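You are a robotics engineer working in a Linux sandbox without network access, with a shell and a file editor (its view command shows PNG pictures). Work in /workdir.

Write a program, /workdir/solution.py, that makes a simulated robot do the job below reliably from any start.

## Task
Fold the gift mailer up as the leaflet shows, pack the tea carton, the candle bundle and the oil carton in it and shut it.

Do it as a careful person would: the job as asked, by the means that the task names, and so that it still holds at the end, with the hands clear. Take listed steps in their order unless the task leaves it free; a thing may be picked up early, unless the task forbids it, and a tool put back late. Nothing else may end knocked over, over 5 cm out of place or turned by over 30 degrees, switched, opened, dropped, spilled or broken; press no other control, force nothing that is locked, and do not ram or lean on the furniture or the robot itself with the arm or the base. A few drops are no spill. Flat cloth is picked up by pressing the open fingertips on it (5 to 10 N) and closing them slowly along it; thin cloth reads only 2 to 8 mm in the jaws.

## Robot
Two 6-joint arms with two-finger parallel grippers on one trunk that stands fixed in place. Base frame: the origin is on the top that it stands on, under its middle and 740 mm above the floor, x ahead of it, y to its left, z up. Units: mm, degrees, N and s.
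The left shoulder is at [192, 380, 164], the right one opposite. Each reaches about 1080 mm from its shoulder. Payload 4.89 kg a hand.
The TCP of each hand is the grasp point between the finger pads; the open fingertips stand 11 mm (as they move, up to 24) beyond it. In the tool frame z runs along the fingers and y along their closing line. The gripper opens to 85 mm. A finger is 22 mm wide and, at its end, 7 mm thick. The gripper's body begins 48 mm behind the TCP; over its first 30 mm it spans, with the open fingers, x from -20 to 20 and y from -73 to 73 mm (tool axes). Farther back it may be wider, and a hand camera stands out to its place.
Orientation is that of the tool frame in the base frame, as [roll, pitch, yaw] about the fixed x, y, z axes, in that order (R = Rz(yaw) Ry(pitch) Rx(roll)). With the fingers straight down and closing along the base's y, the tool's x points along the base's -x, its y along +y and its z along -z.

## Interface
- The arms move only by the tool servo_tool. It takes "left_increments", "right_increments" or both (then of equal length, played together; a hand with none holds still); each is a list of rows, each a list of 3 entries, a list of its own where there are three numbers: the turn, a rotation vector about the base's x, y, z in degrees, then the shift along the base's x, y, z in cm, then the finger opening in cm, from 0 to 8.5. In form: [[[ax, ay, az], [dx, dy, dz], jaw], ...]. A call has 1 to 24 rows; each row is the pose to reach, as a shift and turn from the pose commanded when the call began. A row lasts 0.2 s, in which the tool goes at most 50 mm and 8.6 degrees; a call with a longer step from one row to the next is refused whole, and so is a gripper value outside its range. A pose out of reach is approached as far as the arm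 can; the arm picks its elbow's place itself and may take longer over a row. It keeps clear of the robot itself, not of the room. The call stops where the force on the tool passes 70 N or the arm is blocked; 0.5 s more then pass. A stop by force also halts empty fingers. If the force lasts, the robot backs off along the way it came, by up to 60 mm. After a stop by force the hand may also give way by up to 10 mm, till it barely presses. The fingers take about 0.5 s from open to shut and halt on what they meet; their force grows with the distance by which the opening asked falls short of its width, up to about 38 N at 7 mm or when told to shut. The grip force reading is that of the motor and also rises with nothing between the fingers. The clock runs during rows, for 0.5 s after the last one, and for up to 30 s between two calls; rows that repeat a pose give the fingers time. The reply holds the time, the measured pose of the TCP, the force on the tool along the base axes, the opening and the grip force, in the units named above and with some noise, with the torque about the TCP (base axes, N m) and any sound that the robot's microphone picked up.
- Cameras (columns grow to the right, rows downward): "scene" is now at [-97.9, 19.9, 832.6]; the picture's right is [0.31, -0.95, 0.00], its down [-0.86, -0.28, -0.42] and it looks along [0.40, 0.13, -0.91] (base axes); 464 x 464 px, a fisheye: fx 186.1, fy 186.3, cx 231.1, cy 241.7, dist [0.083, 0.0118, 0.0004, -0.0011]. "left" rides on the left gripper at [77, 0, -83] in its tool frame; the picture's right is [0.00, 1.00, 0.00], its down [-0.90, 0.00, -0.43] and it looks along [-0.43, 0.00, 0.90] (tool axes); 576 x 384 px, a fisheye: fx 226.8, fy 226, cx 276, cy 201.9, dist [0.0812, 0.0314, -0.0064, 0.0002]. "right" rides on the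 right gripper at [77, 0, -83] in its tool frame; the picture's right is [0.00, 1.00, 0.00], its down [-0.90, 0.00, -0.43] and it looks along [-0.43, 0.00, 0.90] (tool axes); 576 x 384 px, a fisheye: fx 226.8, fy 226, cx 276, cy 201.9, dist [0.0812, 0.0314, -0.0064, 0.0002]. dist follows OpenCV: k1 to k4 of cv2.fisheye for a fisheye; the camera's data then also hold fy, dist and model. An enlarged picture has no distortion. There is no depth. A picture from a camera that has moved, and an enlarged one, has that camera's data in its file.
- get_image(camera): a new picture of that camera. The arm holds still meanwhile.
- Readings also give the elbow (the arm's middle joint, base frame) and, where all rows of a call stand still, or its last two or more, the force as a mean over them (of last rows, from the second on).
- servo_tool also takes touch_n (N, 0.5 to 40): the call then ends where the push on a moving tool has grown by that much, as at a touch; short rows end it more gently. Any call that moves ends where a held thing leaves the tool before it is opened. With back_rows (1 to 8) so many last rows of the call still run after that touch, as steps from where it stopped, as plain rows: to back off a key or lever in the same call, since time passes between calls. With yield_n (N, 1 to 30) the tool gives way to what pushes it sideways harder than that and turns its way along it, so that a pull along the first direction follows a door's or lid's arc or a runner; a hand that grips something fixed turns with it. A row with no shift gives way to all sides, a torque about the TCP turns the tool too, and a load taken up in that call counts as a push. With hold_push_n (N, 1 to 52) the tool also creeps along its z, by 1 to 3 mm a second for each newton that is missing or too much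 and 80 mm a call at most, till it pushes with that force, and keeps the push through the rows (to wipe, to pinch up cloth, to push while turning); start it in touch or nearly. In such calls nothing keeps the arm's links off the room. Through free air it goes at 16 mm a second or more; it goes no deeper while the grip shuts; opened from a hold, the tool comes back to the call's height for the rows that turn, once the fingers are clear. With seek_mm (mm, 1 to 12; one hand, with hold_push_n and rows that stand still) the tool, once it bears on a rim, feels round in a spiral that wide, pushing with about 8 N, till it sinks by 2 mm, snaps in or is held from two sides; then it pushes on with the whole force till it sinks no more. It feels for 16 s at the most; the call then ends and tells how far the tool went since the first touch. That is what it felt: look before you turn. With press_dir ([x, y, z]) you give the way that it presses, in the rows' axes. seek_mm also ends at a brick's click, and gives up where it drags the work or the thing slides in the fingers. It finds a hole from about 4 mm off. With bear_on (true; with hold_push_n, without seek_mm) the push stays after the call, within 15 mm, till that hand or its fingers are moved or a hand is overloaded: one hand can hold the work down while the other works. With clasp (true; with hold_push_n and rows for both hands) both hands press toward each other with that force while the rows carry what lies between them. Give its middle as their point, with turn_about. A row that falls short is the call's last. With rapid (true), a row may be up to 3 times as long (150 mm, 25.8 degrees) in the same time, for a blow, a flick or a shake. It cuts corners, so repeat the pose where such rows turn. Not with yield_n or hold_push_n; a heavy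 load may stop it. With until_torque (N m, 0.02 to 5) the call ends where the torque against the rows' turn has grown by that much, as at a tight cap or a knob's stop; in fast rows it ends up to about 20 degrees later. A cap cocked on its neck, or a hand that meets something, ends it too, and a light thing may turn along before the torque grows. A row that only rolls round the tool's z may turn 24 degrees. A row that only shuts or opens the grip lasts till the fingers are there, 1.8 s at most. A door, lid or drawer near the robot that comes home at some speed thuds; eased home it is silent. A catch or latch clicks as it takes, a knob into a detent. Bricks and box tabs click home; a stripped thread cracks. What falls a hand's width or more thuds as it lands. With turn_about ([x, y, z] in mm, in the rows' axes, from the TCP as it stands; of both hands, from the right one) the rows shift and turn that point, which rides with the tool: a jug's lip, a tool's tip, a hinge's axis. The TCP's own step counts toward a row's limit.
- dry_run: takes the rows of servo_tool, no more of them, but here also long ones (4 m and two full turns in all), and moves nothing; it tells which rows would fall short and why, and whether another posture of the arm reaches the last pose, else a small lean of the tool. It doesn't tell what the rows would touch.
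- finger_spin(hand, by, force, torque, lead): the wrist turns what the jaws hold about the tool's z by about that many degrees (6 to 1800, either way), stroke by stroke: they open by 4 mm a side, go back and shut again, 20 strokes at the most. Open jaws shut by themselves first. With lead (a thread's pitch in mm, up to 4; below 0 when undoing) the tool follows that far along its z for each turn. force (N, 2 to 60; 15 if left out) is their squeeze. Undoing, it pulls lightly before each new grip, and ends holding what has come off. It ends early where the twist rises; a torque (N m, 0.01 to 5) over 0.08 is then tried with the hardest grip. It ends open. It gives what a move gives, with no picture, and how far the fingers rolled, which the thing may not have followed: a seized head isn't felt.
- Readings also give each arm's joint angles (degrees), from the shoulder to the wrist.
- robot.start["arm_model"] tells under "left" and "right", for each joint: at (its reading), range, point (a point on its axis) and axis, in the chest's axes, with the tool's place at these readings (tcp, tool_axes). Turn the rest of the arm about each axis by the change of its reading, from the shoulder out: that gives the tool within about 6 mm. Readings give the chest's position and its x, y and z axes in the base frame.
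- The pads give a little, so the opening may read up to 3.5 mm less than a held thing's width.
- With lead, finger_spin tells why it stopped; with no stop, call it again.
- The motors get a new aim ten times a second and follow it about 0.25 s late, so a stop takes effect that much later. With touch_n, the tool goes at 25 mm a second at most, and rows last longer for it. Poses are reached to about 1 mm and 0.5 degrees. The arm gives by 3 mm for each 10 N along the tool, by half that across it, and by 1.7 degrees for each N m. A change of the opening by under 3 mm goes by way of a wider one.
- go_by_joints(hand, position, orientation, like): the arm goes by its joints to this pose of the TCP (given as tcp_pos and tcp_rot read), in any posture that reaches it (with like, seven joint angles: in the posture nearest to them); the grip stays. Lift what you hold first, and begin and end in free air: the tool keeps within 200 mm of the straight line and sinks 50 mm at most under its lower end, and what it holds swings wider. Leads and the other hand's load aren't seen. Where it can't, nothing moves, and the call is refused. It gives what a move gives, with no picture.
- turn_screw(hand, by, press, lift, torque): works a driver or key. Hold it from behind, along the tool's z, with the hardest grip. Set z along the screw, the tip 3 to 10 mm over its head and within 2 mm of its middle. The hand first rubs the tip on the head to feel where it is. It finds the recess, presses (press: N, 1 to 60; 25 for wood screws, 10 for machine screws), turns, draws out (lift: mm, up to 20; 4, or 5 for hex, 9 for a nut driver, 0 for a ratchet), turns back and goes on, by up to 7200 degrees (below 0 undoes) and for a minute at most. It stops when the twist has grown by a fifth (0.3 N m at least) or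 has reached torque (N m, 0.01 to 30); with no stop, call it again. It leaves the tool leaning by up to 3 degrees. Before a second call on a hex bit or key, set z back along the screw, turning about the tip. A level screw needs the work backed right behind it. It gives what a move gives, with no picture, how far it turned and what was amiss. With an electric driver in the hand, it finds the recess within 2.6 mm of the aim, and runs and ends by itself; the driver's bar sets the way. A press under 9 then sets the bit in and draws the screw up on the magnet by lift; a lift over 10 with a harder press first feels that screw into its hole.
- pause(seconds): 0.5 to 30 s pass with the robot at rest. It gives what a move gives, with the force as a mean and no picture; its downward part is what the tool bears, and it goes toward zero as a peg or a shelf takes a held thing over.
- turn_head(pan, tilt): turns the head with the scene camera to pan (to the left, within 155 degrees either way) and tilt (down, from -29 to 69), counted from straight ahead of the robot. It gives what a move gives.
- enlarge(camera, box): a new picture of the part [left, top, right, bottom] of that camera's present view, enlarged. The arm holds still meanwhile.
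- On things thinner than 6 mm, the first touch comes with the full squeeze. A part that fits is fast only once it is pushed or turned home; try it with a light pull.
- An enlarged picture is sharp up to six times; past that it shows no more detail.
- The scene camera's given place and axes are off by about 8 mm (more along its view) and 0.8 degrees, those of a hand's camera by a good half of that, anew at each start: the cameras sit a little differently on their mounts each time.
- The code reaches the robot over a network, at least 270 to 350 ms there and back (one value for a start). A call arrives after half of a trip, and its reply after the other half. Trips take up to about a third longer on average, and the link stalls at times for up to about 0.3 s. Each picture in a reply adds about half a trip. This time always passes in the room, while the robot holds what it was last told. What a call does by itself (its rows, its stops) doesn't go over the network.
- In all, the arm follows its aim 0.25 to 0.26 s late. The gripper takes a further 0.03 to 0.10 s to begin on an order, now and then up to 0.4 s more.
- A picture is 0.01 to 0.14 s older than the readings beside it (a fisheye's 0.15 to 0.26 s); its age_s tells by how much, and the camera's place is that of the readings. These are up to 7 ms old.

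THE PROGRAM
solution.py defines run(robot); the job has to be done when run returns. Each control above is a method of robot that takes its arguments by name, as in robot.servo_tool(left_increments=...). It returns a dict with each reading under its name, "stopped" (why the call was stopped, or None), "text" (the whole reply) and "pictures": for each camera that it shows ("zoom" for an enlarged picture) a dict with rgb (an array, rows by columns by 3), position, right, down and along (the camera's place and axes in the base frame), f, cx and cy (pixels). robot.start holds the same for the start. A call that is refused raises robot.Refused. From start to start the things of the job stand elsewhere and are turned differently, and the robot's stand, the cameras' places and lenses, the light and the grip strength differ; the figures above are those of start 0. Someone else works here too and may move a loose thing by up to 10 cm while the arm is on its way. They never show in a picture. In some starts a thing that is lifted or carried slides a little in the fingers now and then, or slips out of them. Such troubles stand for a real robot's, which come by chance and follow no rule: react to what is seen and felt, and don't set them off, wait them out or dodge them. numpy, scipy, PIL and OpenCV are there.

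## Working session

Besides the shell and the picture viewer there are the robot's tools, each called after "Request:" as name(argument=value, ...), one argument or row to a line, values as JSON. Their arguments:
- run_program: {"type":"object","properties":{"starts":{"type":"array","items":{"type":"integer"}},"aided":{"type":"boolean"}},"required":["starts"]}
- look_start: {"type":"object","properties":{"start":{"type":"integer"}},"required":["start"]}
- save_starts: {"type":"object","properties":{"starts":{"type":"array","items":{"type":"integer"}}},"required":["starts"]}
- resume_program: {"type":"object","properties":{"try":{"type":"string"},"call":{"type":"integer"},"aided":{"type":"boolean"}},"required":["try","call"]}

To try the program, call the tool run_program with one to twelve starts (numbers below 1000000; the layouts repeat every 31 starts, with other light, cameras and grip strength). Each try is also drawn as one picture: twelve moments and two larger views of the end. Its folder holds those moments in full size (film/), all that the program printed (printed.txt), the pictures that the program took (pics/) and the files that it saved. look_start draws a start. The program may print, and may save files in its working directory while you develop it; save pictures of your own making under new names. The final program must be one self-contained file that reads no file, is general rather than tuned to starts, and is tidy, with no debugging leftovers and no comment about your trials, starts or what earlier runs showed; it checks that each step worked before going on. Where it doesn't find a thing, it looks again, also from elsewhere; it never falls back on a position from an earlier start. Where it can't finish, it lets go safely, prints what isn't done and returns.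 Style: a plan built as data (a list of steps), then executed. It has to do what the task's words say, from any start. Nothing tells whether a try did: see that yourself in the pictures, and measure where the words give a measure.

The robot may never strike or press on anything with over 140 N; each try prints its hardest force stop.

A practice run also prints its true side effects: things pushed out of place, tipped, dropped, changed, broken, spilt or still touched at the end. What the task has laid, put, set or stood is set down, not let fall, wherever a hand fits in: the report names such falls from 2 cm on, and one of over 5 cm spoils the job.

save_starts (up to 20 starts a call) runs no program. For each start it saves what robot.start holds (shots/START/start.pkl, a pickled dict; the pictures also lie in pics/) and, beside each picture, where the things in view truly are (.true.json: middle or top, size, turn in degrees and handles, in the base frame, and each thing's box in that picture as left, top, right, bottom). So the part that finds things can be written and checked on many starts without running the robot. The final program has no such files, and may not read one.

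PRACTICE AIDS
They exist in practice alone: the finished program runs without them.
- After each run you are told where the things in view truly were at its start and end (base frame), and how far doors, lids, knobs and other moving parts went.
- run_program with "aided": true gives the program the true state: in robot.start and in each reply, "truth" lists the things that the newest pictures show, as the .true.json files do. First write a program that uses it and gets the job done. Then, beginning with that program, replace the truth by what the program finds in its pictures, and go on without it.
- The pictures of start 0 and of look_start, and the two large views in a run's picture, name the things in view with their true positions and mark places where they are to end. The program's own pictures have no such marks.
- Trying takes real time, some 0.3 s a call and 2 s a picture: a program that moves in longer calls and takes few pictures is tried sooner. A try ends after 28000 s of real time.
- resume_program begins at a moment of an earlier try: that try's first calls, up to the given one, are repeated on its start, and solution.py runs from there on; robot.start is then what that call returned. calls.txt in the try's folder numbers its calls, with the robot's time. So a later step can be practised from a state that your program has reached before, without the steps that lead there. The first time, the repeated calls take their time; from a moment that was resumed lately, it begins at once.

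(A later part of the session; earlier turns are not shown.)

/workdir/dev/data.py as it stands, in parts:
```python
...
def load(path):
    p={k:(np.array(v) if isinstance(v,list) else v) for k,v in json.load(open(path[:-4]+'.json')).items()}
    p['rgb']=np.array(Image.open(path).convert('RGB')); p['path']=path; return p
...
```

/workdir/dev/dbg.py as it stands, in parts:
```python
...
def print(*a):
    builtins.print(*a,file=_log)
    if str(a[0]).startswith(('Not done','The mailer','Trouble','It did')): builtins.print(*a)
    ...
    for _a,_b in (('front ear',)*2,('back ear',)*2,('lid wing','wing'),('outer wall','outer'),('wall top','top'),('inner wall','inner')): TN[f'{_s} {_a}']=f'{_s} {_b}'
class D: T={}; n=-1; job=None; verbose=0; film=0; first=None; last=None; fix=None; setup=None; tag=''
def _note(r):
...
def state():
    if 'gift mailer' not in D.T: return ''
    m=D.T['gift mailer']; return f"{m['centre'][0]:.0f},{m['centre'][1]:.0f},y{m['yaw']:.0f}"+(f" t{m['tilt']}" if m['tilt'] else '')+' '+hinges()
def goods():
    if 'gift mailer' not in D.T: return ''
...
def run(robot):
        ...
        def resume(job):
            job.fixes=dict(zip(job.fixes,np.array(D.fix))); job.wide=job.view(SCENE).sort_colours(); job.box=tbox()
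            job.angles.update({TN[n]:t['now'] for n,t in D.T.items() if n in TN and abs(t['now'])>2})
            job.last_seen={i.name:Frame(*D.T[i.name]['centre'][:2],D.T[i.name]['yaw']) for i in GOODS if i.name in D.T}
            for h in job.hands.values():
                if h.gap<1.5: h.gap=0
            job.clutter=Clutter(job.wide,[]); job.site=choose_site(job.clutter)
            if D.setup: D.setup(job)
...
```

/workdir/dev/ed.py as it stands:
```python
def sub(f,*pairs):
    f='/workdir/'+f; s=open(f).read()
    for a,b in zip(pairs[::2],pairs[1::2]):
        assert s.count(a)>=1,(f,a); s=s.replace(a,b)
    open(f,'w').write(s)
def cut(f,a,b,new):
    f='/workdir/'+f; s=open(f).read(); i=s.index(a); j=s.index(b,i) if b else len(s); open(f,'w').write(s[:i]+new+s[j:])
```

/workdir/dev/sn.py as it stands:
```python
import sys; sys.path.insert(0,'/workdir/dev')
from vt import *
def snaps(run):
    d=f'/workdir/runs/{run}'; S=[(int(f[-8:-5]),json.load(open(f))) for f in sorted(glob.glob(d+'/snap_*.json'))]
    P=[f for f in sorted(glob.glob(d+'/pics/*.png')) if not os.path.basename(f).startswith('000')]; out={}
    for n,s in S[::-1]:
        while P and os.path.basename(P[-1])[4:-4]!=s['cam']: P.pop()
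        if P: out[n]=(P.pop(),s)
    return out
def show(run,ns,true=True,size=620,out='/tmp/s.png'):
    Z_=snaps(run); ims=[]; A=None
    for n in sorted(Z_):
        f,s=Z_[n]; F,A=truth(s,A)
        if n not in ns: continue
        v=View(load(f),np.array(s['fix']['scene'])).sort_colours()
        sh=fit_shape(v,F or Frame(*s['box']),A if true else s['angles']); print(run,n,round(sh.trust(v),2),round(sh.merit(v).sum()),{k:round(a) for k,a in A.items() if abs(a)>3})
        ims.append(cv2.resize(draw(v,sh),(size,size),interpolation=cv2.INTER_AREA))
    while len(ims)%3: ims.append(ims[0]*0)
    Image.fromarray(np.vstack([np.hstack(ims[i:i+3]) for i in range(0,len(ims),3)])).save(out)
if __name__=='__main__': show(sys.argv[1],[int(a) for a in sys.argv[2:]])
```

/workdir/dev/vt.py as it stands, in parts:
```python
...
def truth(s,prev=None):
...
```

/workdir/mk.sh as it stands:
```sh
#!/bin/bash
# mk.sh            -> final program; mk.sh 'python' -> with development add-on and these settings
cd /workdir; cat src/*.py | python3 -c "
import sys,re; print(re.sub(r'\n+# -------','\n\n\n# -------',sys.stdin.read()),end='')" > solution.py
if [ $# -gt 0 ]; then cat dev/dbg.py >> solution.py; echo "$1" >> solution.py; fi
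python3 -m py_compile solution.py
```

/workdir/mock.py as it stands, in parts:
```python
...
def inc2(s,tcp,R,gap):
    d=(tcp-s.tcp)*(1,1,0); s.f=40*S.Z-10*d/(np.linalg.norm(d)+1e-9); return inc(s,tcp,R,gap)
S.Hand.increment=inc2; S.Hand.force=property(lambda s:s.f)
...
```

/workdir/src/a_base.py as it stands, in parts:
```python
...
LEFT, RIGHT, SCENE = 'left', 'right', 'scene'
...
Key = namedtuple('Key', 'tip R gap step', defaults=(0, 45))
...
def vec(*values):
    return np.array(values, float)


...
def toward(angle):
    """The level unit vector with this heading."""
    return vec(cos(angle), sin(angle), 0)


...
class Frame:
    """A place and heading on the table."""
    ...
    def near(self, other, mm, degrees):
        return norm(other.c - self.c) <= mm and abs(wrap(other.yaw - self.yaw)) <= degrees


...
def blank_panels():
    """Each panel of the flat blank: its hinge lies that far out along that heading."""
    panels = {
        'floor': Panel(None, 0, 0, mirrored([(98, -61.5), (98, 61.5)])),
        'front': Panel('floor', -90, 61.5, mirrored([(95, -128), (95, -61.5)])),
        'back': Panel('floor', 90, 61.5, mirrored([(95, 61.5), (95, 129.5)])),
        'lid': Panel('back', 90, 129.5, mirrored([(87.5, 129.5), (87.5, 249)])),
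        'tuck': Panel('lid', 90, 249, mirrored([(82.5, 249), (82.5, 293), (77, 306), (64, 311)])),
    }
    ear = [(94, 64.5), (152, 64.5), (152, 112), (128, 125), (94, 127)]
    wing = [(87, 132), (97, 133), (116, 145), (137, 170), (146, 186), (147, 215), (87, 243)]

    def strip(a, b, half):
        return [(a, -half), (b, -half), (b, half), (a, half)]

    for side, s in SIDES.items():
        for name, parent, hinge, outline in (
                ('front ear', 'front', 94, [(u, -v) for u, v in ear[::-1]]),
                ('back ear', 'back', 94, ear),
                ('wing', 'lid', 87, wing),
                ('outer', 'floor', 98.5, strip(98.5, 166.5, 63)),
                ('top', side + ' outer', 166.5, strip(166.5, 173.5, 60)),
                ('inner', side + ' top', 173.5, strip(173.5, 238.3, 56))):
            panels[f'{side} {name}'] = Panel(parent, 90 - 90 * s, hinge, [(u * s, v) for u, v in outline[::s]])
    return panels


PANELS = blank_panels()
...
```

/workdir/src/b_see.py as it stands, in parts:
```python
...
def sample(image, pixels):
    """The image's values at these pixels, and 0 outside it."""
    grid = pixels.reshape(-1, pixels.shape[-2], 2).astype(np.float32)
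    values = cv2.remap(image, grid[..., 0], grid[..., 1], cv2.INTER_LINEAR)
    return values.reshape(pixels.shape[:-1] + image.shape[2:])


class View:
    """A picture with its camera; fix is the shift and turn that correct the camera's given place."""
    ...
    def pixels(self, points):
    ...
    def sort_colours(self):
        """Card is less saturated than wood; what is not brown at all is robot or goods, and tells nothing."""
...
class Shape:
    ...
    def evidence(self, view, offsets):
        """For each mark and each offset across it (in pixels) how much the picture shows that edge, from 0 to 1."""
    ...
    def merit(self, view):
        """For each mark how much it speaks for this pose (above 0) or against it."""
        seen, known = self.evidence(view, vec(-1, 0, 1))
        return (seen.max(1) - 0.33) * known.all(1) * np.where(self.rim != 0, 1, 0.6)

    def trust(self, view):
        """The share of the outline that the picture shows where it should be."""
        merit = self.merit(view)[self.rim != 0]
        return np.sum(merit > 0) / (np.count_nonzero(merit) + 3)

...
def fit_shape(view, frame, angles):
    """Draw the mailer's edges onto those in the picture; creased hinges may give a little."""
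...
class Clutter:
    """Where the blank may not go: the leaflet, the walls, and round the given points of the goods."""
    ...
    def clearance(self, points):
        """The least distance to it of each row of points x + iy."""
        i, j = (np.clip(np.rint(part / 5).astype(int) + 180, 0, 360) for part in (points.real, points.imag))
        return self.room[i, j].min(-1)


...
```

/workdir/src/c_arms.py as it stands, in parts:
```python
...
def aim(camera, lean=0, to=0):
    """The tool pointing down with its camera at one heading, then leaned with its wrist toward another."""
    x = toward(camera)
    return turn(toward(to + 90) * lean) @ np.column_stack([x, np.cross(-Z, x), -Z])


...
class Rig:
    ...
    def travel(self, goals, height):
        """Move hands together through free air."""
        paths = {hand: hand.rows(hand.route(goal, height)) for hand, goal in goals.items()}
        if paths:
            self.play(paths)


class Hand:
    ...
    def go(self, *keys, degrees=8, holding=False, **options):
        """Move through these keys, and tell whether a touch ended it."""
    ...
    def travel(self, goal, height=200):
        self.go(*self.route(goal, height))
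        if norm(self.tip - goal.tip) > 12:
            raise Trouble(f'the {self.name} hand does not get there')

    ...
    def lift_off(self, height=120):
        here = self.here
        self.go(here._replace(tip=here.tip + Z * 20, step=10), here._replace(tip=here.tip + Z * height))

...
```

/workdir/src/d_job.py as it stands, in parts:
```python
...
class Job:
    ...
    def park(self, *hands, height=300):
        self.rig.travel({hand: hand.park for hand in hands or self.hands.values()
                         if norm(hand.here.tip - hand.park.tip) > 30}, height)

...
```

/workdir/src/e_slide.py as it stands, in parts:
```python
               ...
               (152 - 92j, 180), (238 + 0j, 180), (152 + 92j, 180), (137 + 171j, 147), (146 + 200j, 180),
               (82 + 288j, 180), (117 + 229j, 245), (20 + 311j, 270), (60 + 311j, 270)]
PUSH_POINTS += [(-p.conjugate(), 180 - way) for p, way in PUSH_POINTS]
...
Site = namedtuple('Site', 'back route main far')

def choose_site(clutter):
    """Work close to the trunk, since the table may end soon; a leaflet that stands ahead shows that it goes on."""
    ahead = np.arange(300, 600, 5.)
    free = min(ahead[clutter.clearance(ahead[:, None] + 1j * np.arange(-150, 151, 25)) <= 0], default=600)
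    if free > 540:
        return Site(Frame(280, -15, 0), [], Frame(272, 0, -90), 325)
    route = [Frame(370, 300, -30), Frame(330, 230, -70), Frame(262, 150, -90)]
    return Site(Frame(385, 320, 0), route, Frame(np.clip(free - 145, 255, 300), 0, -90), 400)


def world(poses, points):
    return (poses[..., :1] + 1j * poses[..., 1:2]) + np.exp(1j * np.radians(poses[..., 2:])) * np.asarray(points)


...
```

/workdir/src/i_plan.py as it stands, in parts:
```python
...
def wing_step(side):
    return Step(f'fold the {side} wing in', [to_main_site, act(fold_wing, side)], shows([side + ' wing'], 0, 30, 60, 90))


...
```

View /tmp/s.png

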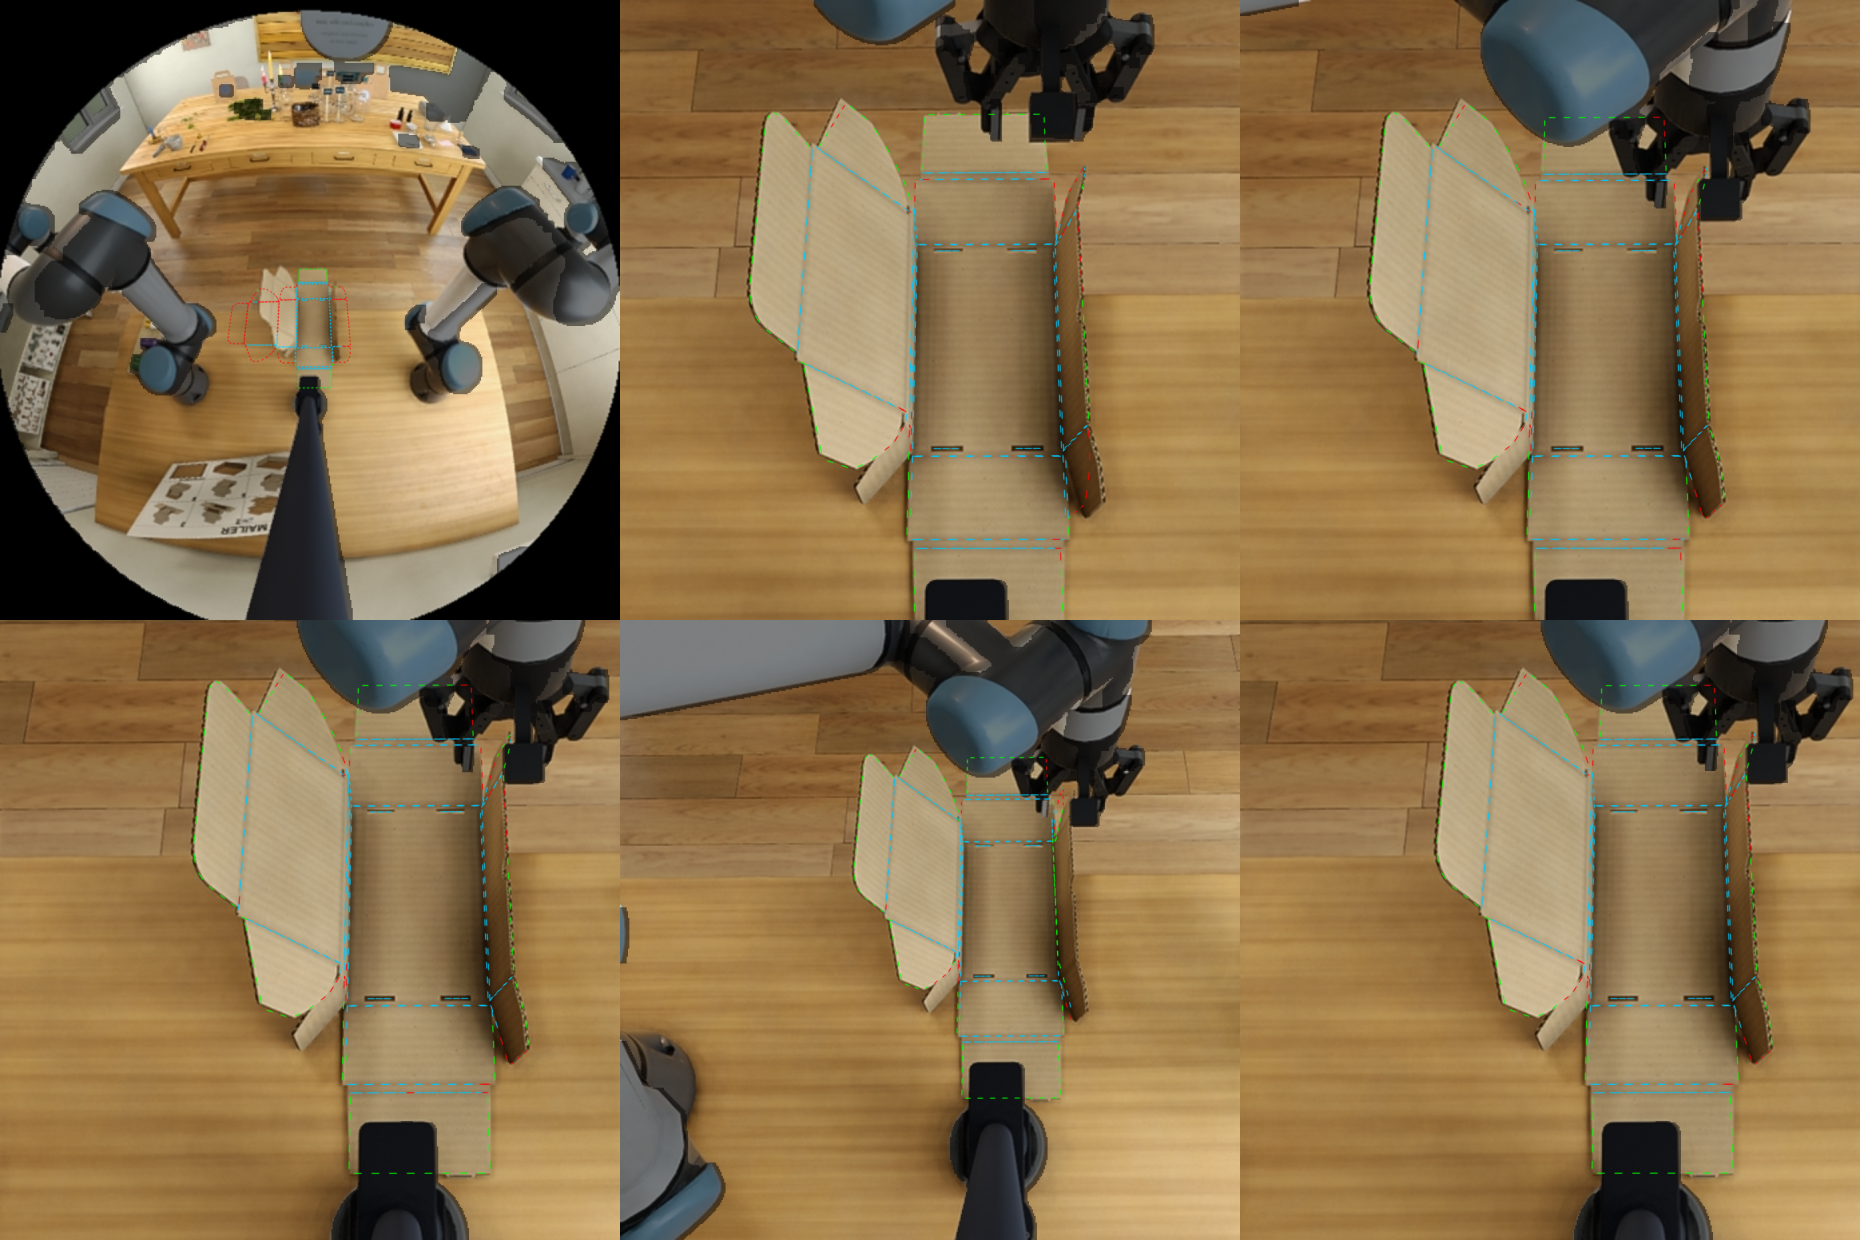

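```bash
cd /workdir; cat > /tmp/tr.py <<'E'
import sys; sys.path.insert(0,'/workdir/dev')
from sn import *
rng=np.random.default_rng(0)
def measures(sh,v):
    m=sh.merit(v); rim=sh.rim.copy()
    sh.rim=0*rim; e,k=sh.evidence(v,vec(-1,0,1)); sh.rim=rim; e=e.max(1); k=k.all(1)
    r=rim!=0
    return [sh.trust(v), np.sum(m>0)/(k.sum()+3), np.sum(k&r&((m>0)|(e>0.6)))/((k&r).sum()+3), np.sum(k&((m>0)|(e>0.6)))/(k.sum()+3), m.sum()/(k.sum()+3)]
G=[];Bd=[]
for run in ['068_start5','068_start27']:
    Z_=snaps(run); A=None
    for j,n in enumerate(sorted(Z_)):
        f,s=Z_[n]; F,A=truth(s,A)
        if s['cam']!='zoom' or F is None or s['box'] is None or (run[-2:]=='27' and n>160): continue
        ang=Z_[sorted(Z_)[min(j+1,len(Z_)-1)]][1]['angles']
        v=View(load(f),np.array(s['fix']['scene'])).sort_colours()
        sh=fit_shape(v,F,ang); G.append(measures(sh,v)+[n])
        for _ in range(2):
            d=toward(rng.uniform(0,360))*rng.uniform(15,70); F2=Frame(*(F.row+(d[0],d[1],rng.normal()*5)))
            sh=fit_shape(v,F2,ang)
            if not sh.frame.near(F,6,3): Bd.append(measures(sh,v)+[n])
G=np.array(G);Bd=np.array(Bd); np.set_printoptions(precision=2,suppress=True,linewidth=150)
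print(len(G),len(Bd)); print(np.percentile(G,[0,3,10,50],0)); print(np.percentile(Bd,[100,97,90,50],0)); print(G[np.argsort(G[:,3])[:6]])
E
time python3 /tmp/tr.py
```

```text
96 130
[[  0.36   0.58   0.53   0.63   0.07  31.  ]
 [  0.62   0.82   0.7    0.84   0.17  44.85]
 [  0.72   0.87   0.81   0.9    0.21  57.5 ]
 [  0.87   0.93   0.91   0.94   0.25 155.5 ]]
[[  0.67   0.83   0.84   0.84   0.25 462.  ]
 [  0.55   0.7    0.65   0.77   0.14 437.78]
 [  0.43   0.58   0.53   0.62   0.09 409.  ]
 [  0.15   0.42   0.24   0.44  -0.01 206.  ]]
[[  0.36   0.58   0.53   0.63   0.07 154.  ]
 [  0.58   0.62   0.61   0.63   0.11 155.  ]
 [  0.52   0.61   0.63   0.65   0.11 462.  ]
 [  0.69   0.87   0.71   0.87   0.19 106.  ]
 [  0.72   0.86   0.79   0.88   0.18 123.  ]
 [  0.71   0.86   0.78   0.88   0.19 125.  ]]
real	0m24.605s
user	0m24.510s
sys	0m0.128s
```

```bash
cd /workdir; cat > /tmp/e.py <<'E'
import sys; sys.path.insert(0,'/workdir/dev')
from ed import *
sub('src/b_see.py','''        """The share of the outline that the picture shows where it should be."""
        merit = self.merit(view)[self.rim != 0]
''','''        """The share of the edges that the picture shows where they should be."""
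        merit = self.merit(view)
''')
sub('src/d_job.py','< 0.78','< 0.8','< 0.55','< 0.62','> 0.7:','> 0.72:')
E
python3 /tmp/e.py; grep -n "wing\|look" runs/068_start5/log.txt | tail -22 | cut -c1-140; cat > /tmp/w.py <<'E'
import sys; sys.path.insert(0,'/workdir/dev')
from sn import *
Z_=snaps('068_start5'); f,s=Z_[139] if 139 in Z_ else None
F,A=truth(s); v=View(load(f),np.array(s['fix']['scene'])).sort_colours(); sh=fit_shape(v,F,A); F=sh.frame
us=np.arange(-170,170,.25); vs=np.arange(320,50,-.25)
g=F(np.stack(np.meshgrid(us,vs,[3.]),-1)[:,:,0]); im=sample(v.rgb,v.pixels(g)).clip(0,255).astype(np.uint8).copy()
for n,p in PANELS.items():
    cv2.polylines(im,[np.array([((u+170)*4,(320-w)*4) for u,w in p.outline],np.int32)],True,(255,0,0),1)
Image.fromarray(im).save('/tmp/s.png')
E
python3 /tmp/w.py
```

```text
2:  [31] look4 err [0.3, 0.1, -0.1] [] | 247,394,y96 
5:  [46] look3 err [0.5, -0.5, -0.2] [] | 247,381,y93 
7:  [58] look3 err [0.1, -1.0, 0.4] [] | 258,373,y87 
11:  [90] look3 err [-0.2, -1.1, 0.3] [] | 277,358,y77 
15:  [120] look3 err [-0.7, -0.9, -0.5] [] | 270,276,y56 
19:  [139] look1 err [-0.9, -0.7, -0.3] [0, 0, 0] | 278,244,y42 
20:  [166] look1 err [-1.1, -0.4, 0.4] [83, -10, -10] | 277,246,y40 
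22:  [205] look1 err [-0.7, 0.1, 0.2] [86, -30, 6, -42, -42] | 292,-15,y-1 
24:  [209] look3 err [-0.5, 1.4, 0.4] [] | 292,-15,y-1 B89 F78 LBE-41 LFE-12 L-32 RFE-12 T13
25:  [232] look1 err [-0.3, 0.2, 0.1] [82] | 316,0,y-90 B82 F86 RBE90
27:  [241] look1 err [-0.5, 0.5, 0.0] [82] | 317,0,y-90 F80 RBE73 RFE89
29:  [260] look3 err [0.0, 0.5, 0.0] [82] | 317,1,y-90 B76 LBE87
31:  [271] look3 err [-0.3, 0.9, 0.1] [82] | 318,1,y-90 B79 LBE70 LFE88
34:  [301] look1 err [0.1, 0.9, -0.5] [90, 82, 97] | 319,2,y-90 B90 F87 LBE90 LI98 LO90 L-28
38:  [333] look1 err [1.1, -0.1, -0.3] [90, 82, 97] | 319,1,y-90 B85 LT81 RI99 RO90
45:  [405] look3 err [1.7, 0.5, 0.4] [60] | 316,2,y-91 RBE90 RG89 RT81
46:It did not work to fold the right wing in.
47:  [420] look1 err [1.5, 1.4, 0.1] [90] | 312,1,y-91 
48:[420] t=1039 ok fold the right wing in 
49:  [435] look1 err [1.9, 0.8, -0.3] [90] | 308,1,y-90 LG90
50:[435] t=1079 ok fold the left wing in 
52:  [462] look1 err [-0.2, 0.2, -0.2] [92, 88] | 307,-1,y-92 B91 F84 L91 T88
```

View /tmp/s.png

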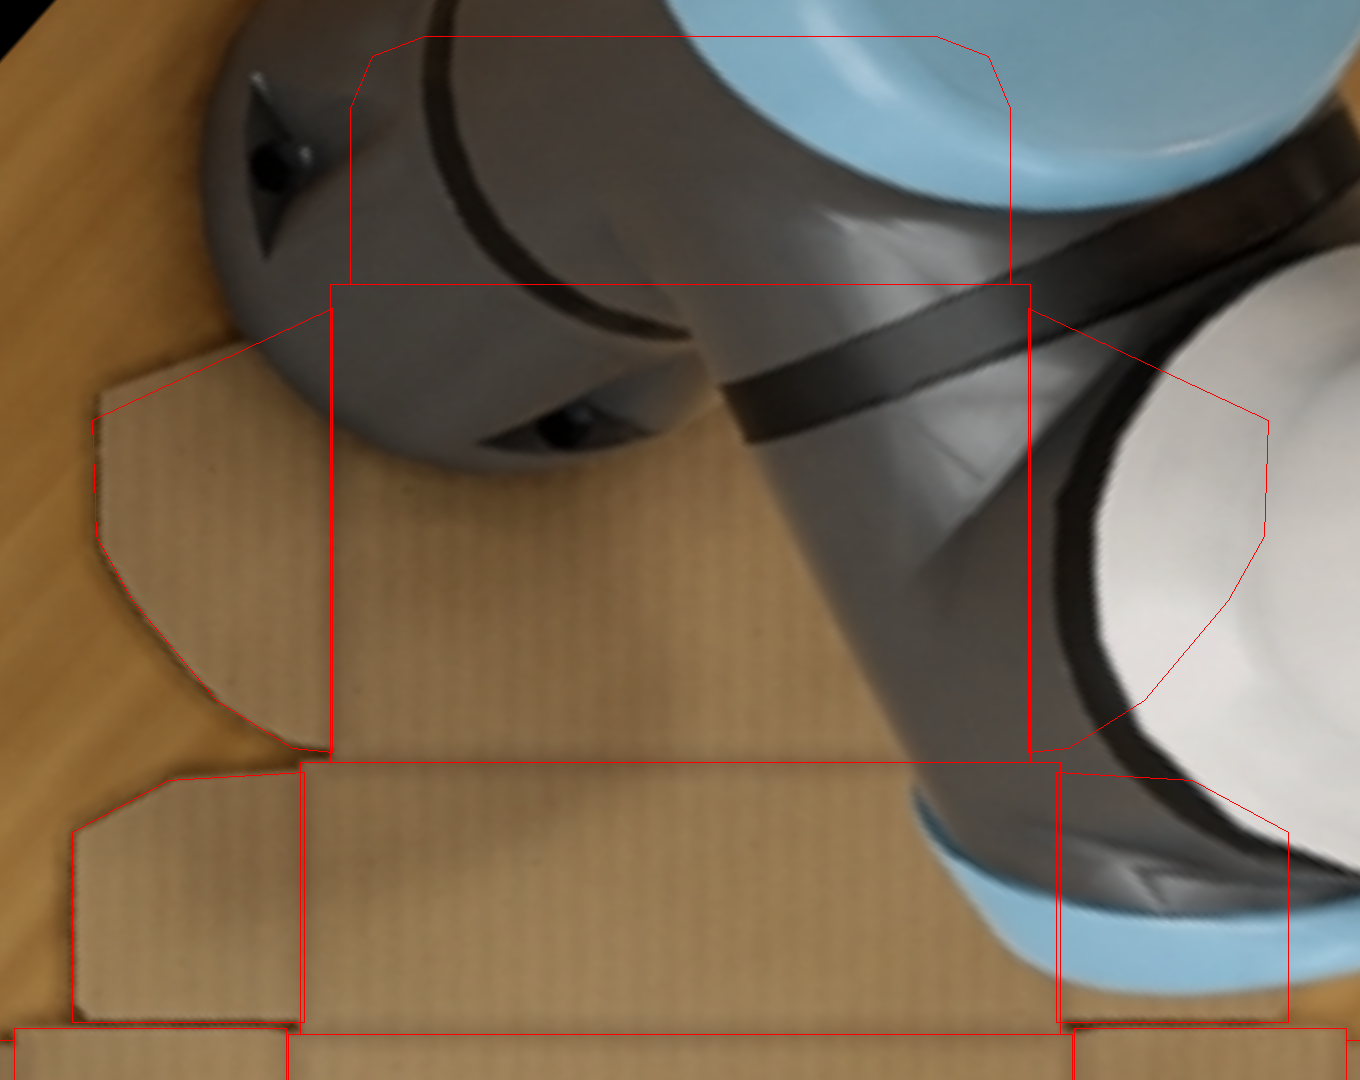

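```bash
cd /workdir; cat > /tmp/e.py <<'E'
import sys; sys.path.insert(0,'/workdir/dev')
from ed import *
sub('src/a_base.py','(147, 215), (87, 243)','(146, 222), (87, 242)')
sub('src/e_slide.py','(117 + 229j, 245)','(117 + 232j, 251)')
sub('src/i_plan.py','0, 30, 60, 90))','0, 25, 50, 89))')
E
python3 /tmp/e.py; sed -i 's/s.f=40\*S.Z-10\*d/s.f=40*S.Z-(0 if "push" in Mock.where().split("\/") else 10)*d/' mock.py; for s in 27 22; do echo == $s; Q=12 python3 mock.py $s 2>&1 | cut -c1-170 | tail -32; done
```

```text
== 27
   !! 98 fold_ear/step_aside/travel: right.up-wall -267, right.el-wall -267
   !! 99 fold_ear: right.up-wall -262, right.el-wall -262
   !! 103 fold_ear/step_aside/travel: right.up-wall -267, right.el-wall -267
   !! 104 fold_ear/step_aside/travel: right.up-wall -267, right.el-wall -267
   !! 110 fold_ear/step_aside/travel: right.up-wall -267, right.el-wall -267
   !! 119 fold_ear/step_aside/travel: left.el-wall -267, left.up-wall -267
   !! 120 fold_ear: left.el-wall -262, left.up-wall -262
   !! 124 fold_ear/step_aside/travel: left.el-wall -267, left.up-wall -267
   !! 125 fold_ear/step_aside/travel: left.el-wall -267, left.up-wall -267
   !! 131 fold_ear/step_aside/travel: left.el-wall -267, left.up-wall -267
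   !! 132 raise_side/step_aside/travel: left.el-wall -267, left.up-wall -267
   !! 133 raise_side/lift_edge: left.el-wall -262, left.up-wall -262
   !! 145 raise_side/square_walls: left.up-wall -272, left.el-wall -272, left.fo-wall -262
   !! 147 raise_side/square_walls: left.up-wall -272, left.el-wall -272, left.fo-wall -262
   !! 148 raise_side: left elbow 2
   !! 163 roll_side/step_aside/travel: left.el-wall -267, left.up-wall -267
   !! 172 raise_side/step_aside/travel: right.up-wall -267, right.el-wall -267
   !! 173 raise_side/lift_edge: right.up-wall -262, right.el-wall -262
   !! 184 raise_side: right elbow 2
   !! 199 roll_side/step_aside/travel: right.up-wall -267, right.el-wall -267
   !! 214 put_in/step_aside/travel: left.el-wall -267, left.up-wall -267
   !! 227 put_in/step_aside/travel: left.el-wall -267, left.up-wall -267
   !! 239 put_in/step_aside/travel: left.el-wall -267, left.up-wall -267
   !! 240 fold_wing/step_aside/travel: right.up-wall -267, right.el-wall -267
   !! 249 fold_wing/step_aside/travel: right.up-wall -267, right.el-wall -267
   !! 251 fold_wing/step_aside/travel: left.el-wall -267, left.up-wall -267
   !! 252 fold_wing/step_aside/travel: left.el-wall -267, left.up-wall -267
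   !! 261 fold_wing/step_aside/travel: left.el-wall -267, left.up-wall -267
   !! 263 fold_wing/step_aside/travel: right.up-wall -267, right.el-wall -267
   !! 283 shut_lid/step_aside/travel: right.up-wall -267, right.el-wall -267
The mailer is folded, packed and shut.
t 861
== 22
push right (137+171j) 147 320.0
push left (-60+311j) -90 64.0
push right (205-56j) 90 256.0
push right (-152-92j) 0 128.0
   !! 123 fold_ear: right.palm-leaflet -21, right.cam-leaflet -21, right.w3-leaflet -1
   !! 124 fold_ear: right.cam-leaflet -8, right.palm-leaflet 1
   !! 144 fold_ear: left.palm-leaflet 6
   !! 158 raise_side/lift_edge/lower: left elbow 2
   !! 159 raise_side/lift_edge: left elbow 1
   !! 160 raise_side/lift_edge/press/shift: left elbow 1
   !! 161 raise_side/lift_edge/press/shift: left elbow 1
   !! 168 raise_side/square_walls: left.palm-leaflet -16, left.w3-leaflet -7, left.w2-leaflet -3
   !! 169 raise_side/square_walls: left.palm-leaflet -16, left.w3-leaflet -7, left.w2-leaflet -3
   !! 172 raise_side: left elbow 0
   !! 173 roll_side: left elbow 1
   !! 198 raise_side/lift_edge/lower: right elbow 2
   !! 199 raise_side/lift_edge: right elbow 1
   !! 200 raise_side/lift_edge/press/shift: right elbow 1
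   !! 201 raise_side/lift_edge/press/shift: right elbow 1
   !! 208 raise_side: right elbow 0
   !! 209 roll_side: right elbow 1
   !! 228 put_in/pick: right.cam-own sh 0, right.cam-own up 7
   !! 229 put_in/pick: right.cam-own sh -0, right elbow -0, right.cam-own up 7
   !! 230 put_in/pick: right elbow 0, right.cam-own sh 6
   !! 231 put_in/shift: right.cam-own sh 0, right elbow 2, right.cam-own up 7
   !! 232 put_in: right.cam-own sh 4, right.cam-own up 11
The mailer is folded, packed and shut.
t 932
```

```bash
cd /workdir; cat dev/kin.py
```

```text
import numpy as np, pickle
from scipy.spatial.transform import Rotation as Rot
_st=pickle.load(open('/workdir/shots/0/start.pkl','rb'))
def _r(a,t):
    K=np.array([[0,-a[2],a[1]],[a[2],0,-a[0]],[-a[1],a[0],0]]); return np.eye(3)+np.sin(t)*K+(1-np.cos(t))*K@K
class Arm:
    def __init__(s,h):
        m=_st['arm_model'][h]; I=[0,1,3,4,5,6]
        s.at=np.array(m['at'])[I]; s.rng=np.array(m['range'])[I]; s.pt=np.array(m['point'])[I]+[0,0,164]
        s.ax=np.array(m['axis'])[I]; s.ax/=np.linalg.norm(s.ax,axis=1)[:,None]
        s.tcp=np.array(m['tcp'])+[0,0,164]; s.R0=np.array(m['tool_axes']).T
    def fk(s,q):
        R=np.eye(3); t=np.zeros(3); P=[];A=[]
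        for i in range(6):
            P.append(R@s.pt[i]+t); A.append(R@s.ax[i])
            Ri=_r(s.ax[i],np.radians(q[i]-s.at[i])); t=t+R@(s.pt[i]-Ri@s.pt[i]); R=R@Ri
        return R@s.tcp+t,R@s.R0,np.array(P),np.array(A)
    def ik(s,p,R,q):
        q=np.array(q,float)
        for it in range(60):
            p1,R1,P,A=s.fk(q); e=np.r_[p-p1,300*Rot.from_matrix(R@R1.T).as_rotvec()]
            if np.linalg.norm(e)<0.05: break
            J=np.vstack([np.cross(A,p1-P).T,300*A.T])
            d=np.degrees(J.T@np.linalg.solve(J@J.T+25*np.eye(6),e)); q+=d*min(1,15/np.abs(d).max())
        return q,np.linalg.norm(e)
    def caps(s,q):
        p,R,P,A=s.fk(q); z=R[:,2]
        w1=P[3]
        return {'sh':(P[0],P[1],62),'up':(P[1],P[2],55),'el':(P[2],P[2]+(P[3]-P[2])@A[2]*A[2],55),'fo':(P[2]+(P[3]-P[2])@A[2]*A[2],P[3],45),'w1':(P[3],P[4],45),'w2':(P[4],P[5],45),'w3':(P[5],p-z*110,42),'palm':(p-z*65-R[:,1]*50,p-z*65+R[:,1]*50,22),'cam':(p-z*83+R[:,0]*77,p-z*100+R[:,0]*40,22),'fin':(p-z*50,p+z*12,12)}
def segd(a,b,c,d):
    t=np.linspace(0,1,15)[:,None]; P=a+(b-a)*t; e=d-c
    f=np.clip((P-c)@e/max(e@e,1e-9),0,1)[:,None]; return np.linalg.norm(P-c-f*e,axis=1).min()
MAST=[(np.array([0,0,0.]),np.array([0,0,120.]),48),(np.array([0,0,120.]),np.array([-110,0,830.]),25)]
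class Mock:
    """kinematics only"""
    class Refused(Exception): pass
    flip=False; quiet=float(__import__('os').environ.get('Q',0))
    def __init__(s,q,truth,gap=(85,0),verbose=True):
        s.A={h:Arm(h) for h in('left','right')}; s.q={h:np.array(v,float) for h,v in q.items()}; s.g=dict(zip(('left','right'),gap)); s.t=0; s.truth=truth; s.n=0
        s.start=s.read()
    def read(s):
        r=dict(clock=round(s.t,1),stopped=None,text='',truth=s.truth,pictures={'zoom':None,'scene':None,'left':None,'right':None})
        for h in s.A:
            p,R,_,_=s.A[h].fk(s.q[h]); r[h+'_tcp_pos']=p; r[h+'_tcp_rot']=Rot.from_matrix(R).as_euler('xyz',degrees=True)
            r[h+'_wrist_force']=np.zeros(3); r[h+'_torque']=np.zeros(3); r[h+'_finger_gap']=s.g[h]+10*(round(s.g[h],2) in (30,42,17) and Mock.item); r[h+'_gripper_force']=0; r[h+'_joint angles']=np.insert(s.q[h],2,0)
        return r
    def servo_tool(s,**k):
        rows={h:k[h+'_increments'] for h in s.A if h+'_increments' in k}; s.n+=1
        base={h:s.A[h].fk(s.q[h])[:2] for h in rows}; bad={}
        def note(k,v):
            if k not in bad or v<bad[k]: bad[k]=v
        for i in range(len(next(iter(rows.values())))):
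            for h,rw in rows.items():
                a,d,g=rw[i]; q,e=s.A[h].ik(base[h][0]+10*np.array(d),Rot.from_rotvec(a,degrees=True).as_matrix()@base[h][1],s.q[h])
                if e>1: note(h+' unreachable',-e)
                if np.abs(q-s.q[h]).max()>25: note(h+' fast joint',-np.abs(q-s.q[h]).max())
                m=np.minimum(q-s.A[h].rng[:,0],s.A[h].rng[:,1]-q)
                if q[2]>154: note(h+' elbow',159-q[2])
                if m.min()<4: note(f'{h} joint{m.argmin()}',m.min())
                if min(abs(q[4]),180-abs(q[4]))<12: note(h+' wrist singular',abs(q[4]))
                s.q[h]=q; s.g[h]=g*10
            C={h:s.A[h].caps(s.q[h]) for h in s.A}
            for a,ca in C['left'].items():
                for b,cb in C['right'].items():
                    d=segd(ca[0],ca[1],cb[0],cb[1])-ca[2]-cb[2]
                    if d<(15 if a in('palm','cam','fin','w3') and b in('palm','cam','fin','w3') else 40): note(f'L.{a}-R.{b}',d)
            for h in rows:
                for a,ca in C[h].items():
                    for mm in MAST:
                        d=segd(ca[0],ca[1],mm[0],mm[1])-ca[2]-mm[2]
                        if d<25: note(f'{h}.{a}-mast',d)
                    d=min(ca[0][2],ca[1][2])-ca[2]
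                    if d<5 and a!='fin': note(f'{h}.{a}-table',d)
                    if s.flip:
                        P=ca[0]+(ca[1]-ca[0])*np.linspace(0,1,6)[:,None]
                        for y0,y1,x0 in (Mock.leaf,):
                            t=np.clip(((P[:,0]-x0)*0.58+P[:,2]*0.81),0,326); Q=np.c_[x0+t*0.58,np.clip(P[:,1],y0,y1),t*0.81]
                            d=np.linalg.norm(P-Q,axis=1).min()-ca[2]
                            if d<20: note(f'{h}.{a}-leaflet',d)
                        if P[:,0].max()+ca[2]>700: note(f'{h}.{a}-frontwall',720-P[:,0].max()-ca[2])
                    elif min(ca[0][0],ca[1][0])-ca[2]<-260: note(f'{h}.{a}-wall',min(ca[0][0],ca[1][0])-ca[2])
                    if a in('w2','w3','palm','cam','fin'):
                        for b in('sh','up'):
                            cb=C[h][b]; d=segd(ca[0],ca[1],cb[0],cb[1])-ca[2]-cb[2]
                            if d<20: note(f'{h}.{a}-own {b}',d)
            s.t+=0.2
        s.t+=0.9
        if Mock.quiet: bad={k:v for k,v in bad.items() if v<(2 if 'elbow' in k or 'joint' in k else Mock.quiet)}
        if bad and Mock.quiet: print(f'   !! {s.n} {Mock.where()}:',', '.join(f'{k} {v:.0f}' for k,v in sorted(bad.items(),key=lambda x:x[1])[:3]))
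        elif bad: print(f'   !! call {s.n}:',', '.join(f'{k} {v:.0f}' for k,v in bad.items()),{h:np.round(s.q[h]).tolist() for h in rows})
        return dict(s.read(),stopped=None)
    def get_image(s,**k): return s.read()
    def enlarge(s,**k): return s.read()
    def turn_head(s,**k): return s.read()
    def pause(s,**k): s.t+=k['seconds']; return s.read()
```

```bash
cd /workdir; cat > /tmp/e.py <<'E'
import sys; sys.path.insert(0,'/workdir/dev')
from ed import *
cut('src/e_slide.py','def choose_site','def world','''def table_reaches(job, x):
    """Feel with a fingertip, away from the blank, whether the table goes on that far."""
    hand = job.hands[RIGHT if job.box.c[1] > 0 else LEFT]
    spot, R = vec(x, 230 * hand.side, 0), aim(-90 * hand.side)
    hand.travel(Key(spot + Z * 100, R))
    hand.go(Key(spot + Z * 16, R))
    touched = hand.go(Key(spot - Z * 8, R, 0, 3), touch_n=3)
    hand.lift_off()
    job.park(hand)
    return touched


def choose_site(job):
    """Work in front of the trunk: close to it if the table ends soon or the leaflet stands there."""
    ahead = np.arange(300, 600, 5.)
    free = min(ahead[job.clutter.clearance(ahead[:, None] + 1j * np.arange(-150, 151, 25)) <= 0], default=600)
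    if free < 540:
        route = [Frame(370, 300, -30), Frame(330, 230, -70), Frame(262, 150, -90)]
        return Site(Frame(385, 320, 0), route, Frame(np.clip(free - 145, 255, 300), 0, -90), 400)
    if table_reaches(job, 395):
        return Site(Frame(290, -15, 0), [], Frame(315, 0, -90), 365)
    return Site(Frame(280, -15, 0), [], Frame(272, 0, -90), 315)


''')
sub('src/g_pack.py','choose_site(job.clutter)','choose_site(job)')
sub('dev/dbg.py',"job.clutter=Clutter(job.wide,[]); job.site=choose_site(job.clutter)","job.clutter=Clutter(job.wide,[]); job.site=D.site or choose_site(job)",
"class D: T={};","class D: site=None; T={};",
"else '')\n    return ok","else job.site.main.row if 'goods' in step.name and ok else '')\n    return ok")
E
python3 /tmp/e.py; ./mk.sh "D.first='right back ear'; D.fix=[[3.19,-0.65,14.21,-0.08,-0.21,0.41],[1.2,-3.6,1.7,0.1,0,0],[1.9,-2.3,1.4,0.1,0,0]]
D.site=Site(Frame(280, -15, 0), [], Frame(272, 0, -90), 315)
def su(job):
    job.angles.update({'left back ear':-42,'right back ear':-42,'back':86,'front':83,'lid':-30,'tuck':6,'left front ear':-10,'right front ear':-10})
D.setup=su"
```

```text
(no output)
```

Request:
resume_program(
  try="068_start27",
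  call=156,
  aided=true,
)

```text
start 27: the program ran to its end; ended at 960 s after 204 calls; force stops 4, the hardest at 70 N; side effects: none; picture: runs/071_start27/film.png
truly, at the start (base frame, mm): gift mailer middle [200.0, 227.0, 2.0], turned 113.0 degrees; tea carton middle [123.0, 613.0, 18.0], turned 87.0 degrees; gift mailer inside top [197.0, 225.0, 3.0], turned 113.0 degrees; candle bundle middle [283.0, 598.0, 18.0], turned 82.0 degrees; oil carton middle [203.0, 605.0, 20.0], turned 87.0 degrees; gift mailer left front ear middle [335.0, 151.0, 2.0], turned to -0.0 degrees (shut 90.0, open 0.0); gift mailer left inner wall middle [281.0, 37.0, 2.0], turned to 0.0 degrees (shut 90.0, open 0.0); gift mailer left wall top middle [267.0, 71.0, 2.0], turned to 0.0 degrees (shut 90.0, open 0.0); gift mailer left outer wall middle [252.0, 105.0, 2.0], turned to 0.0 degrees (shut 90.0, open 0.0); order board middle [208.0, 605.0, 4.0], turned 85.0 degrees; gift mailer front wall middle [288.0, 264.0, 2.0], turned to 0.0 degrees (shut 90.0, open 0.0); gift mailer left back ear middle [162.0, 77.0, 2.0], turned to 0.0 degrees (shut 90.0, open 0.0)
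truly, at the end (base frame, mm): gift mailer middle [275.0, 28.0, 2.0], turned -89.0 degrees; tea carton middle [123.0, 613.0, 18.0], turned 87.0 degrees; gift mailer inside top [279.0, 28.0, 3.0], turned -89.0 degrees; candle bundle middle [283.0, 598.0, 18.0], turned 82.0 degrees; oil carton middle [203.0, 605.0, 20.0], turned 87.0 degrees; order board middle [208.0, 605.0, 4.0], turned 85.0 degrees
truly, parts that move: gift mailer left front ear turns from 90 (shut) to 0 (open) degrees: -0 at the start, -14.5 to 152.6 on the way, 89.5 at the end; gift mailer left inner wall turns from 90 (shut) to 0 (open) degrees: 0 at the start, 0 to 110.1 on the way, 96.8 at the end; gift mailer left wall top turns from 90 (shut) to 0 (open) degrees: 0 at the start, -0.8 to 98.1 on the way, 82.5 at the end; gift mailer left outer wall turns from 90 (shut) to 0 (open) degrees: 0 at the start, 0 to 90.4 on the way, 89.6 at the end; gift mailer front wall turns from 90 (shut) to 0 (open) degrees: 0 at the start, 0 to 92.2 on the way, 89.7 at the end; gift mailer left back ear turns from 90 (shut) to 0 (open) degrees: 0 at the start, -40.3 to 149.1 on the way, 89.7 at the end; gift mailer lid turns from 90 (shut) to 0 (open) degrees: -31.8 at the start, -35.4 to -22.6 on the way, -31.5 at the end; gift mailer back wall turns from 90 (shut) to 0 (open) degrees: 88.3 at the start, 73.1 to 92.2 on the way, 83.8 at the end
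Trouble while trying to raise the left wall and lock its tabs: stopped in row 5 (left hand): the force on the tool passed its limit at 70 N (the readings are from after the stop).
It did not work to raise the right wall and lock its tabs.
Trouble while trying to raise the right wall and lock its tabs: stopped in row 4 (left hand): the force on the tool passed its limit at 70 N (the readings are from after the stop).
Trouble while trying to raise the right wall and lock its tabs: stopped in row 4 (left hand): the force on the tool passed its limit at 70 N (the readings are from after the stop).
Trouble while trying to raise the right wall and lock its tabs: stopped in row 5 (left hand): the force on the tool passed its limit at 70 N (the readings are from after the stop).
Not done: raise the right wall and lock its tabs; pack the candle bundle; pack the tea carton; pack the oil carton; fold the right wing in; fold the left wing in; tuck the flap in and shut the lid.
```

```bash
cd /workdir; cut -c1-170 runs/071_start27/log.txt
```

```text
[1] t=379 ok resume 
  [27] look1 err [0.1, 0.2, 0.3] [82] | 272,-2,y-90 B75 F87 LBE-40 LFE-14 L-32 RBE86 RFE-14 T12
[27] t=455 ok fold the right back ear in 
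  [36] look1 err [-0.8, 0.2, 0.3] [82] | 273,-2,y-90 F81 RBE69 RFE90
[36] t=486 ok fold the right front ear in 
  [54] look1 err [-0.6, -0.2, 0.3] [82] | 273,-1,y-90 LBE86 L-35
[54] t=540 ok fold the left back ear in 
  [63] look1 err [0.2, 0.2, 0.2] [82] | 273,-1,y-90 LBE69 LFE90
[63] t=571 ok fold the left front ear in 
  [69] STOP stopped in row 5 (left hand): the force on the tool passed its limit at 70 N (the readings are from 
Trouble while trying to raise the left wall and lock its tabs: stopped in row 5 (left hand): the force on the tool passed its limit at 70 N (the readings are from after t
  [75] look1 err [0.0, -0.1, 0.2] [0, 0, 0] | 273,-1,y-90 
  [106] heard click, click
  [109] look1 err [0.2, 0.5, 0.2] [90, 82, 97] | 274,-1,y-90 B89 F88 LBE90 LI97 LO90 LT82 L-28
[109] t=697 ok raise the left wall and lock its tabs 
  [148] look1 err [1.4, 0.5, 0.4] [0, 0, 24] | 276,1,y-90 B84 RFE86 RI24 RO5
It did not work to raise the right wall and lock its tabs.
  [153] STOP stopped in row 4 (left hand): the force on the tool passed its limit at 70 N (the readings are from 
Trouble while trying to raise the right wall and lock its tabs: stopped in row 4 (left hand): the force on the tool passed its limit at 70 N (the readings are from after 
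  [158] look1 err [0.6, -0.6, -0.1] [0, 0, 24] | 276,10,y-89 
  [170] STOP stopped in row 4 (left hand): the force on the tool passed its limit at 70 N (the readings are from 
Trouble while trying to raise the right wall and lock its tabs: stopped in row 4 (left hand): the force on the tool passed its limit at 70 N (the readings are from after 
  [175] look1 err [0.2, 0.3, -0.1] [0, 0, 24] | 277,19,y-89 
  [180] look3 err [0.3, 0.2, -0.2] [] | 277,19,y-89 
  [200] STOP stopped in row 5 (left hand): the force on the tool passed its limit at 70 N (the readings are from 
Trouble while trying to raise the right wall and lock its tabs: stopped in row 5 (left hand): the force on the tool passed its limit at 70 N (the readings are from after 
[204] t=960 FAILED raise the right wall and lock its tabs 
Not done: raise the right wall and lock its tabs; pack the candle bundle; pack the tea carton; pack the oil carton; fold the right wing in; fold the left wing in; tuck th
```

```bash
cd /workdir; head -3 runs/071_start27/calls.txt; sed -n '218,228p;305,312p' runs/071_start27/calls.txt | tr '\n' ';'; cat runs/071_start27/printed.txt | head -5 | cut -c1-300
```

```text
1 5.5 s servo_tool
2 6.8 s servo_tool
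3 8.9 s turn_head
218 570.7 s servo_tool;219 571.1 s enlarge;220 574.0 s servo_tool;221 576.4 s servo_tool;222 578.2 s servo_tool;223 579.3 s servo_tool;224 581.3 s servo_tool;225 583.1 s servo_tool;226 586.1 s servo_tool;227 591.7 s servo_tool;228 594.8 s servo_tool;305 797.4 s servo_tool;306 803.0 s servo_tool;307 806.5 s servo_tool;308 809.5 s servo_tool;309 811.1 s servo_tool;310 814.1 s servo_tool;311 818.7 s servo_tool;312 821.8 s servo_tool;Trouble while trying to raise the left wall and lock its tabs: stopped in row 5 (left hand): the force on the tool passed its limit at 70 N (the readings are from after the stop).
It did not work to raise the right wall and lock its tabs.
Trouble while trying to raise the right wall and lock its tabs: stopped in row 4 (left hand): the force on the tool passed its limit at 70 N (the readings are from after the stop).
Trouble while trying to raise the right wall and lock its tabs: stopped in row 4 (left hand): the force on the tool passed its limit at 70 N (the readings are from after the stop).
Trouble while trying to raise the right wall and lock its tabs: stopped in row 5 (left hand): the force on the tool passed its limit at 70 N (the readings are from after the stop).
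```

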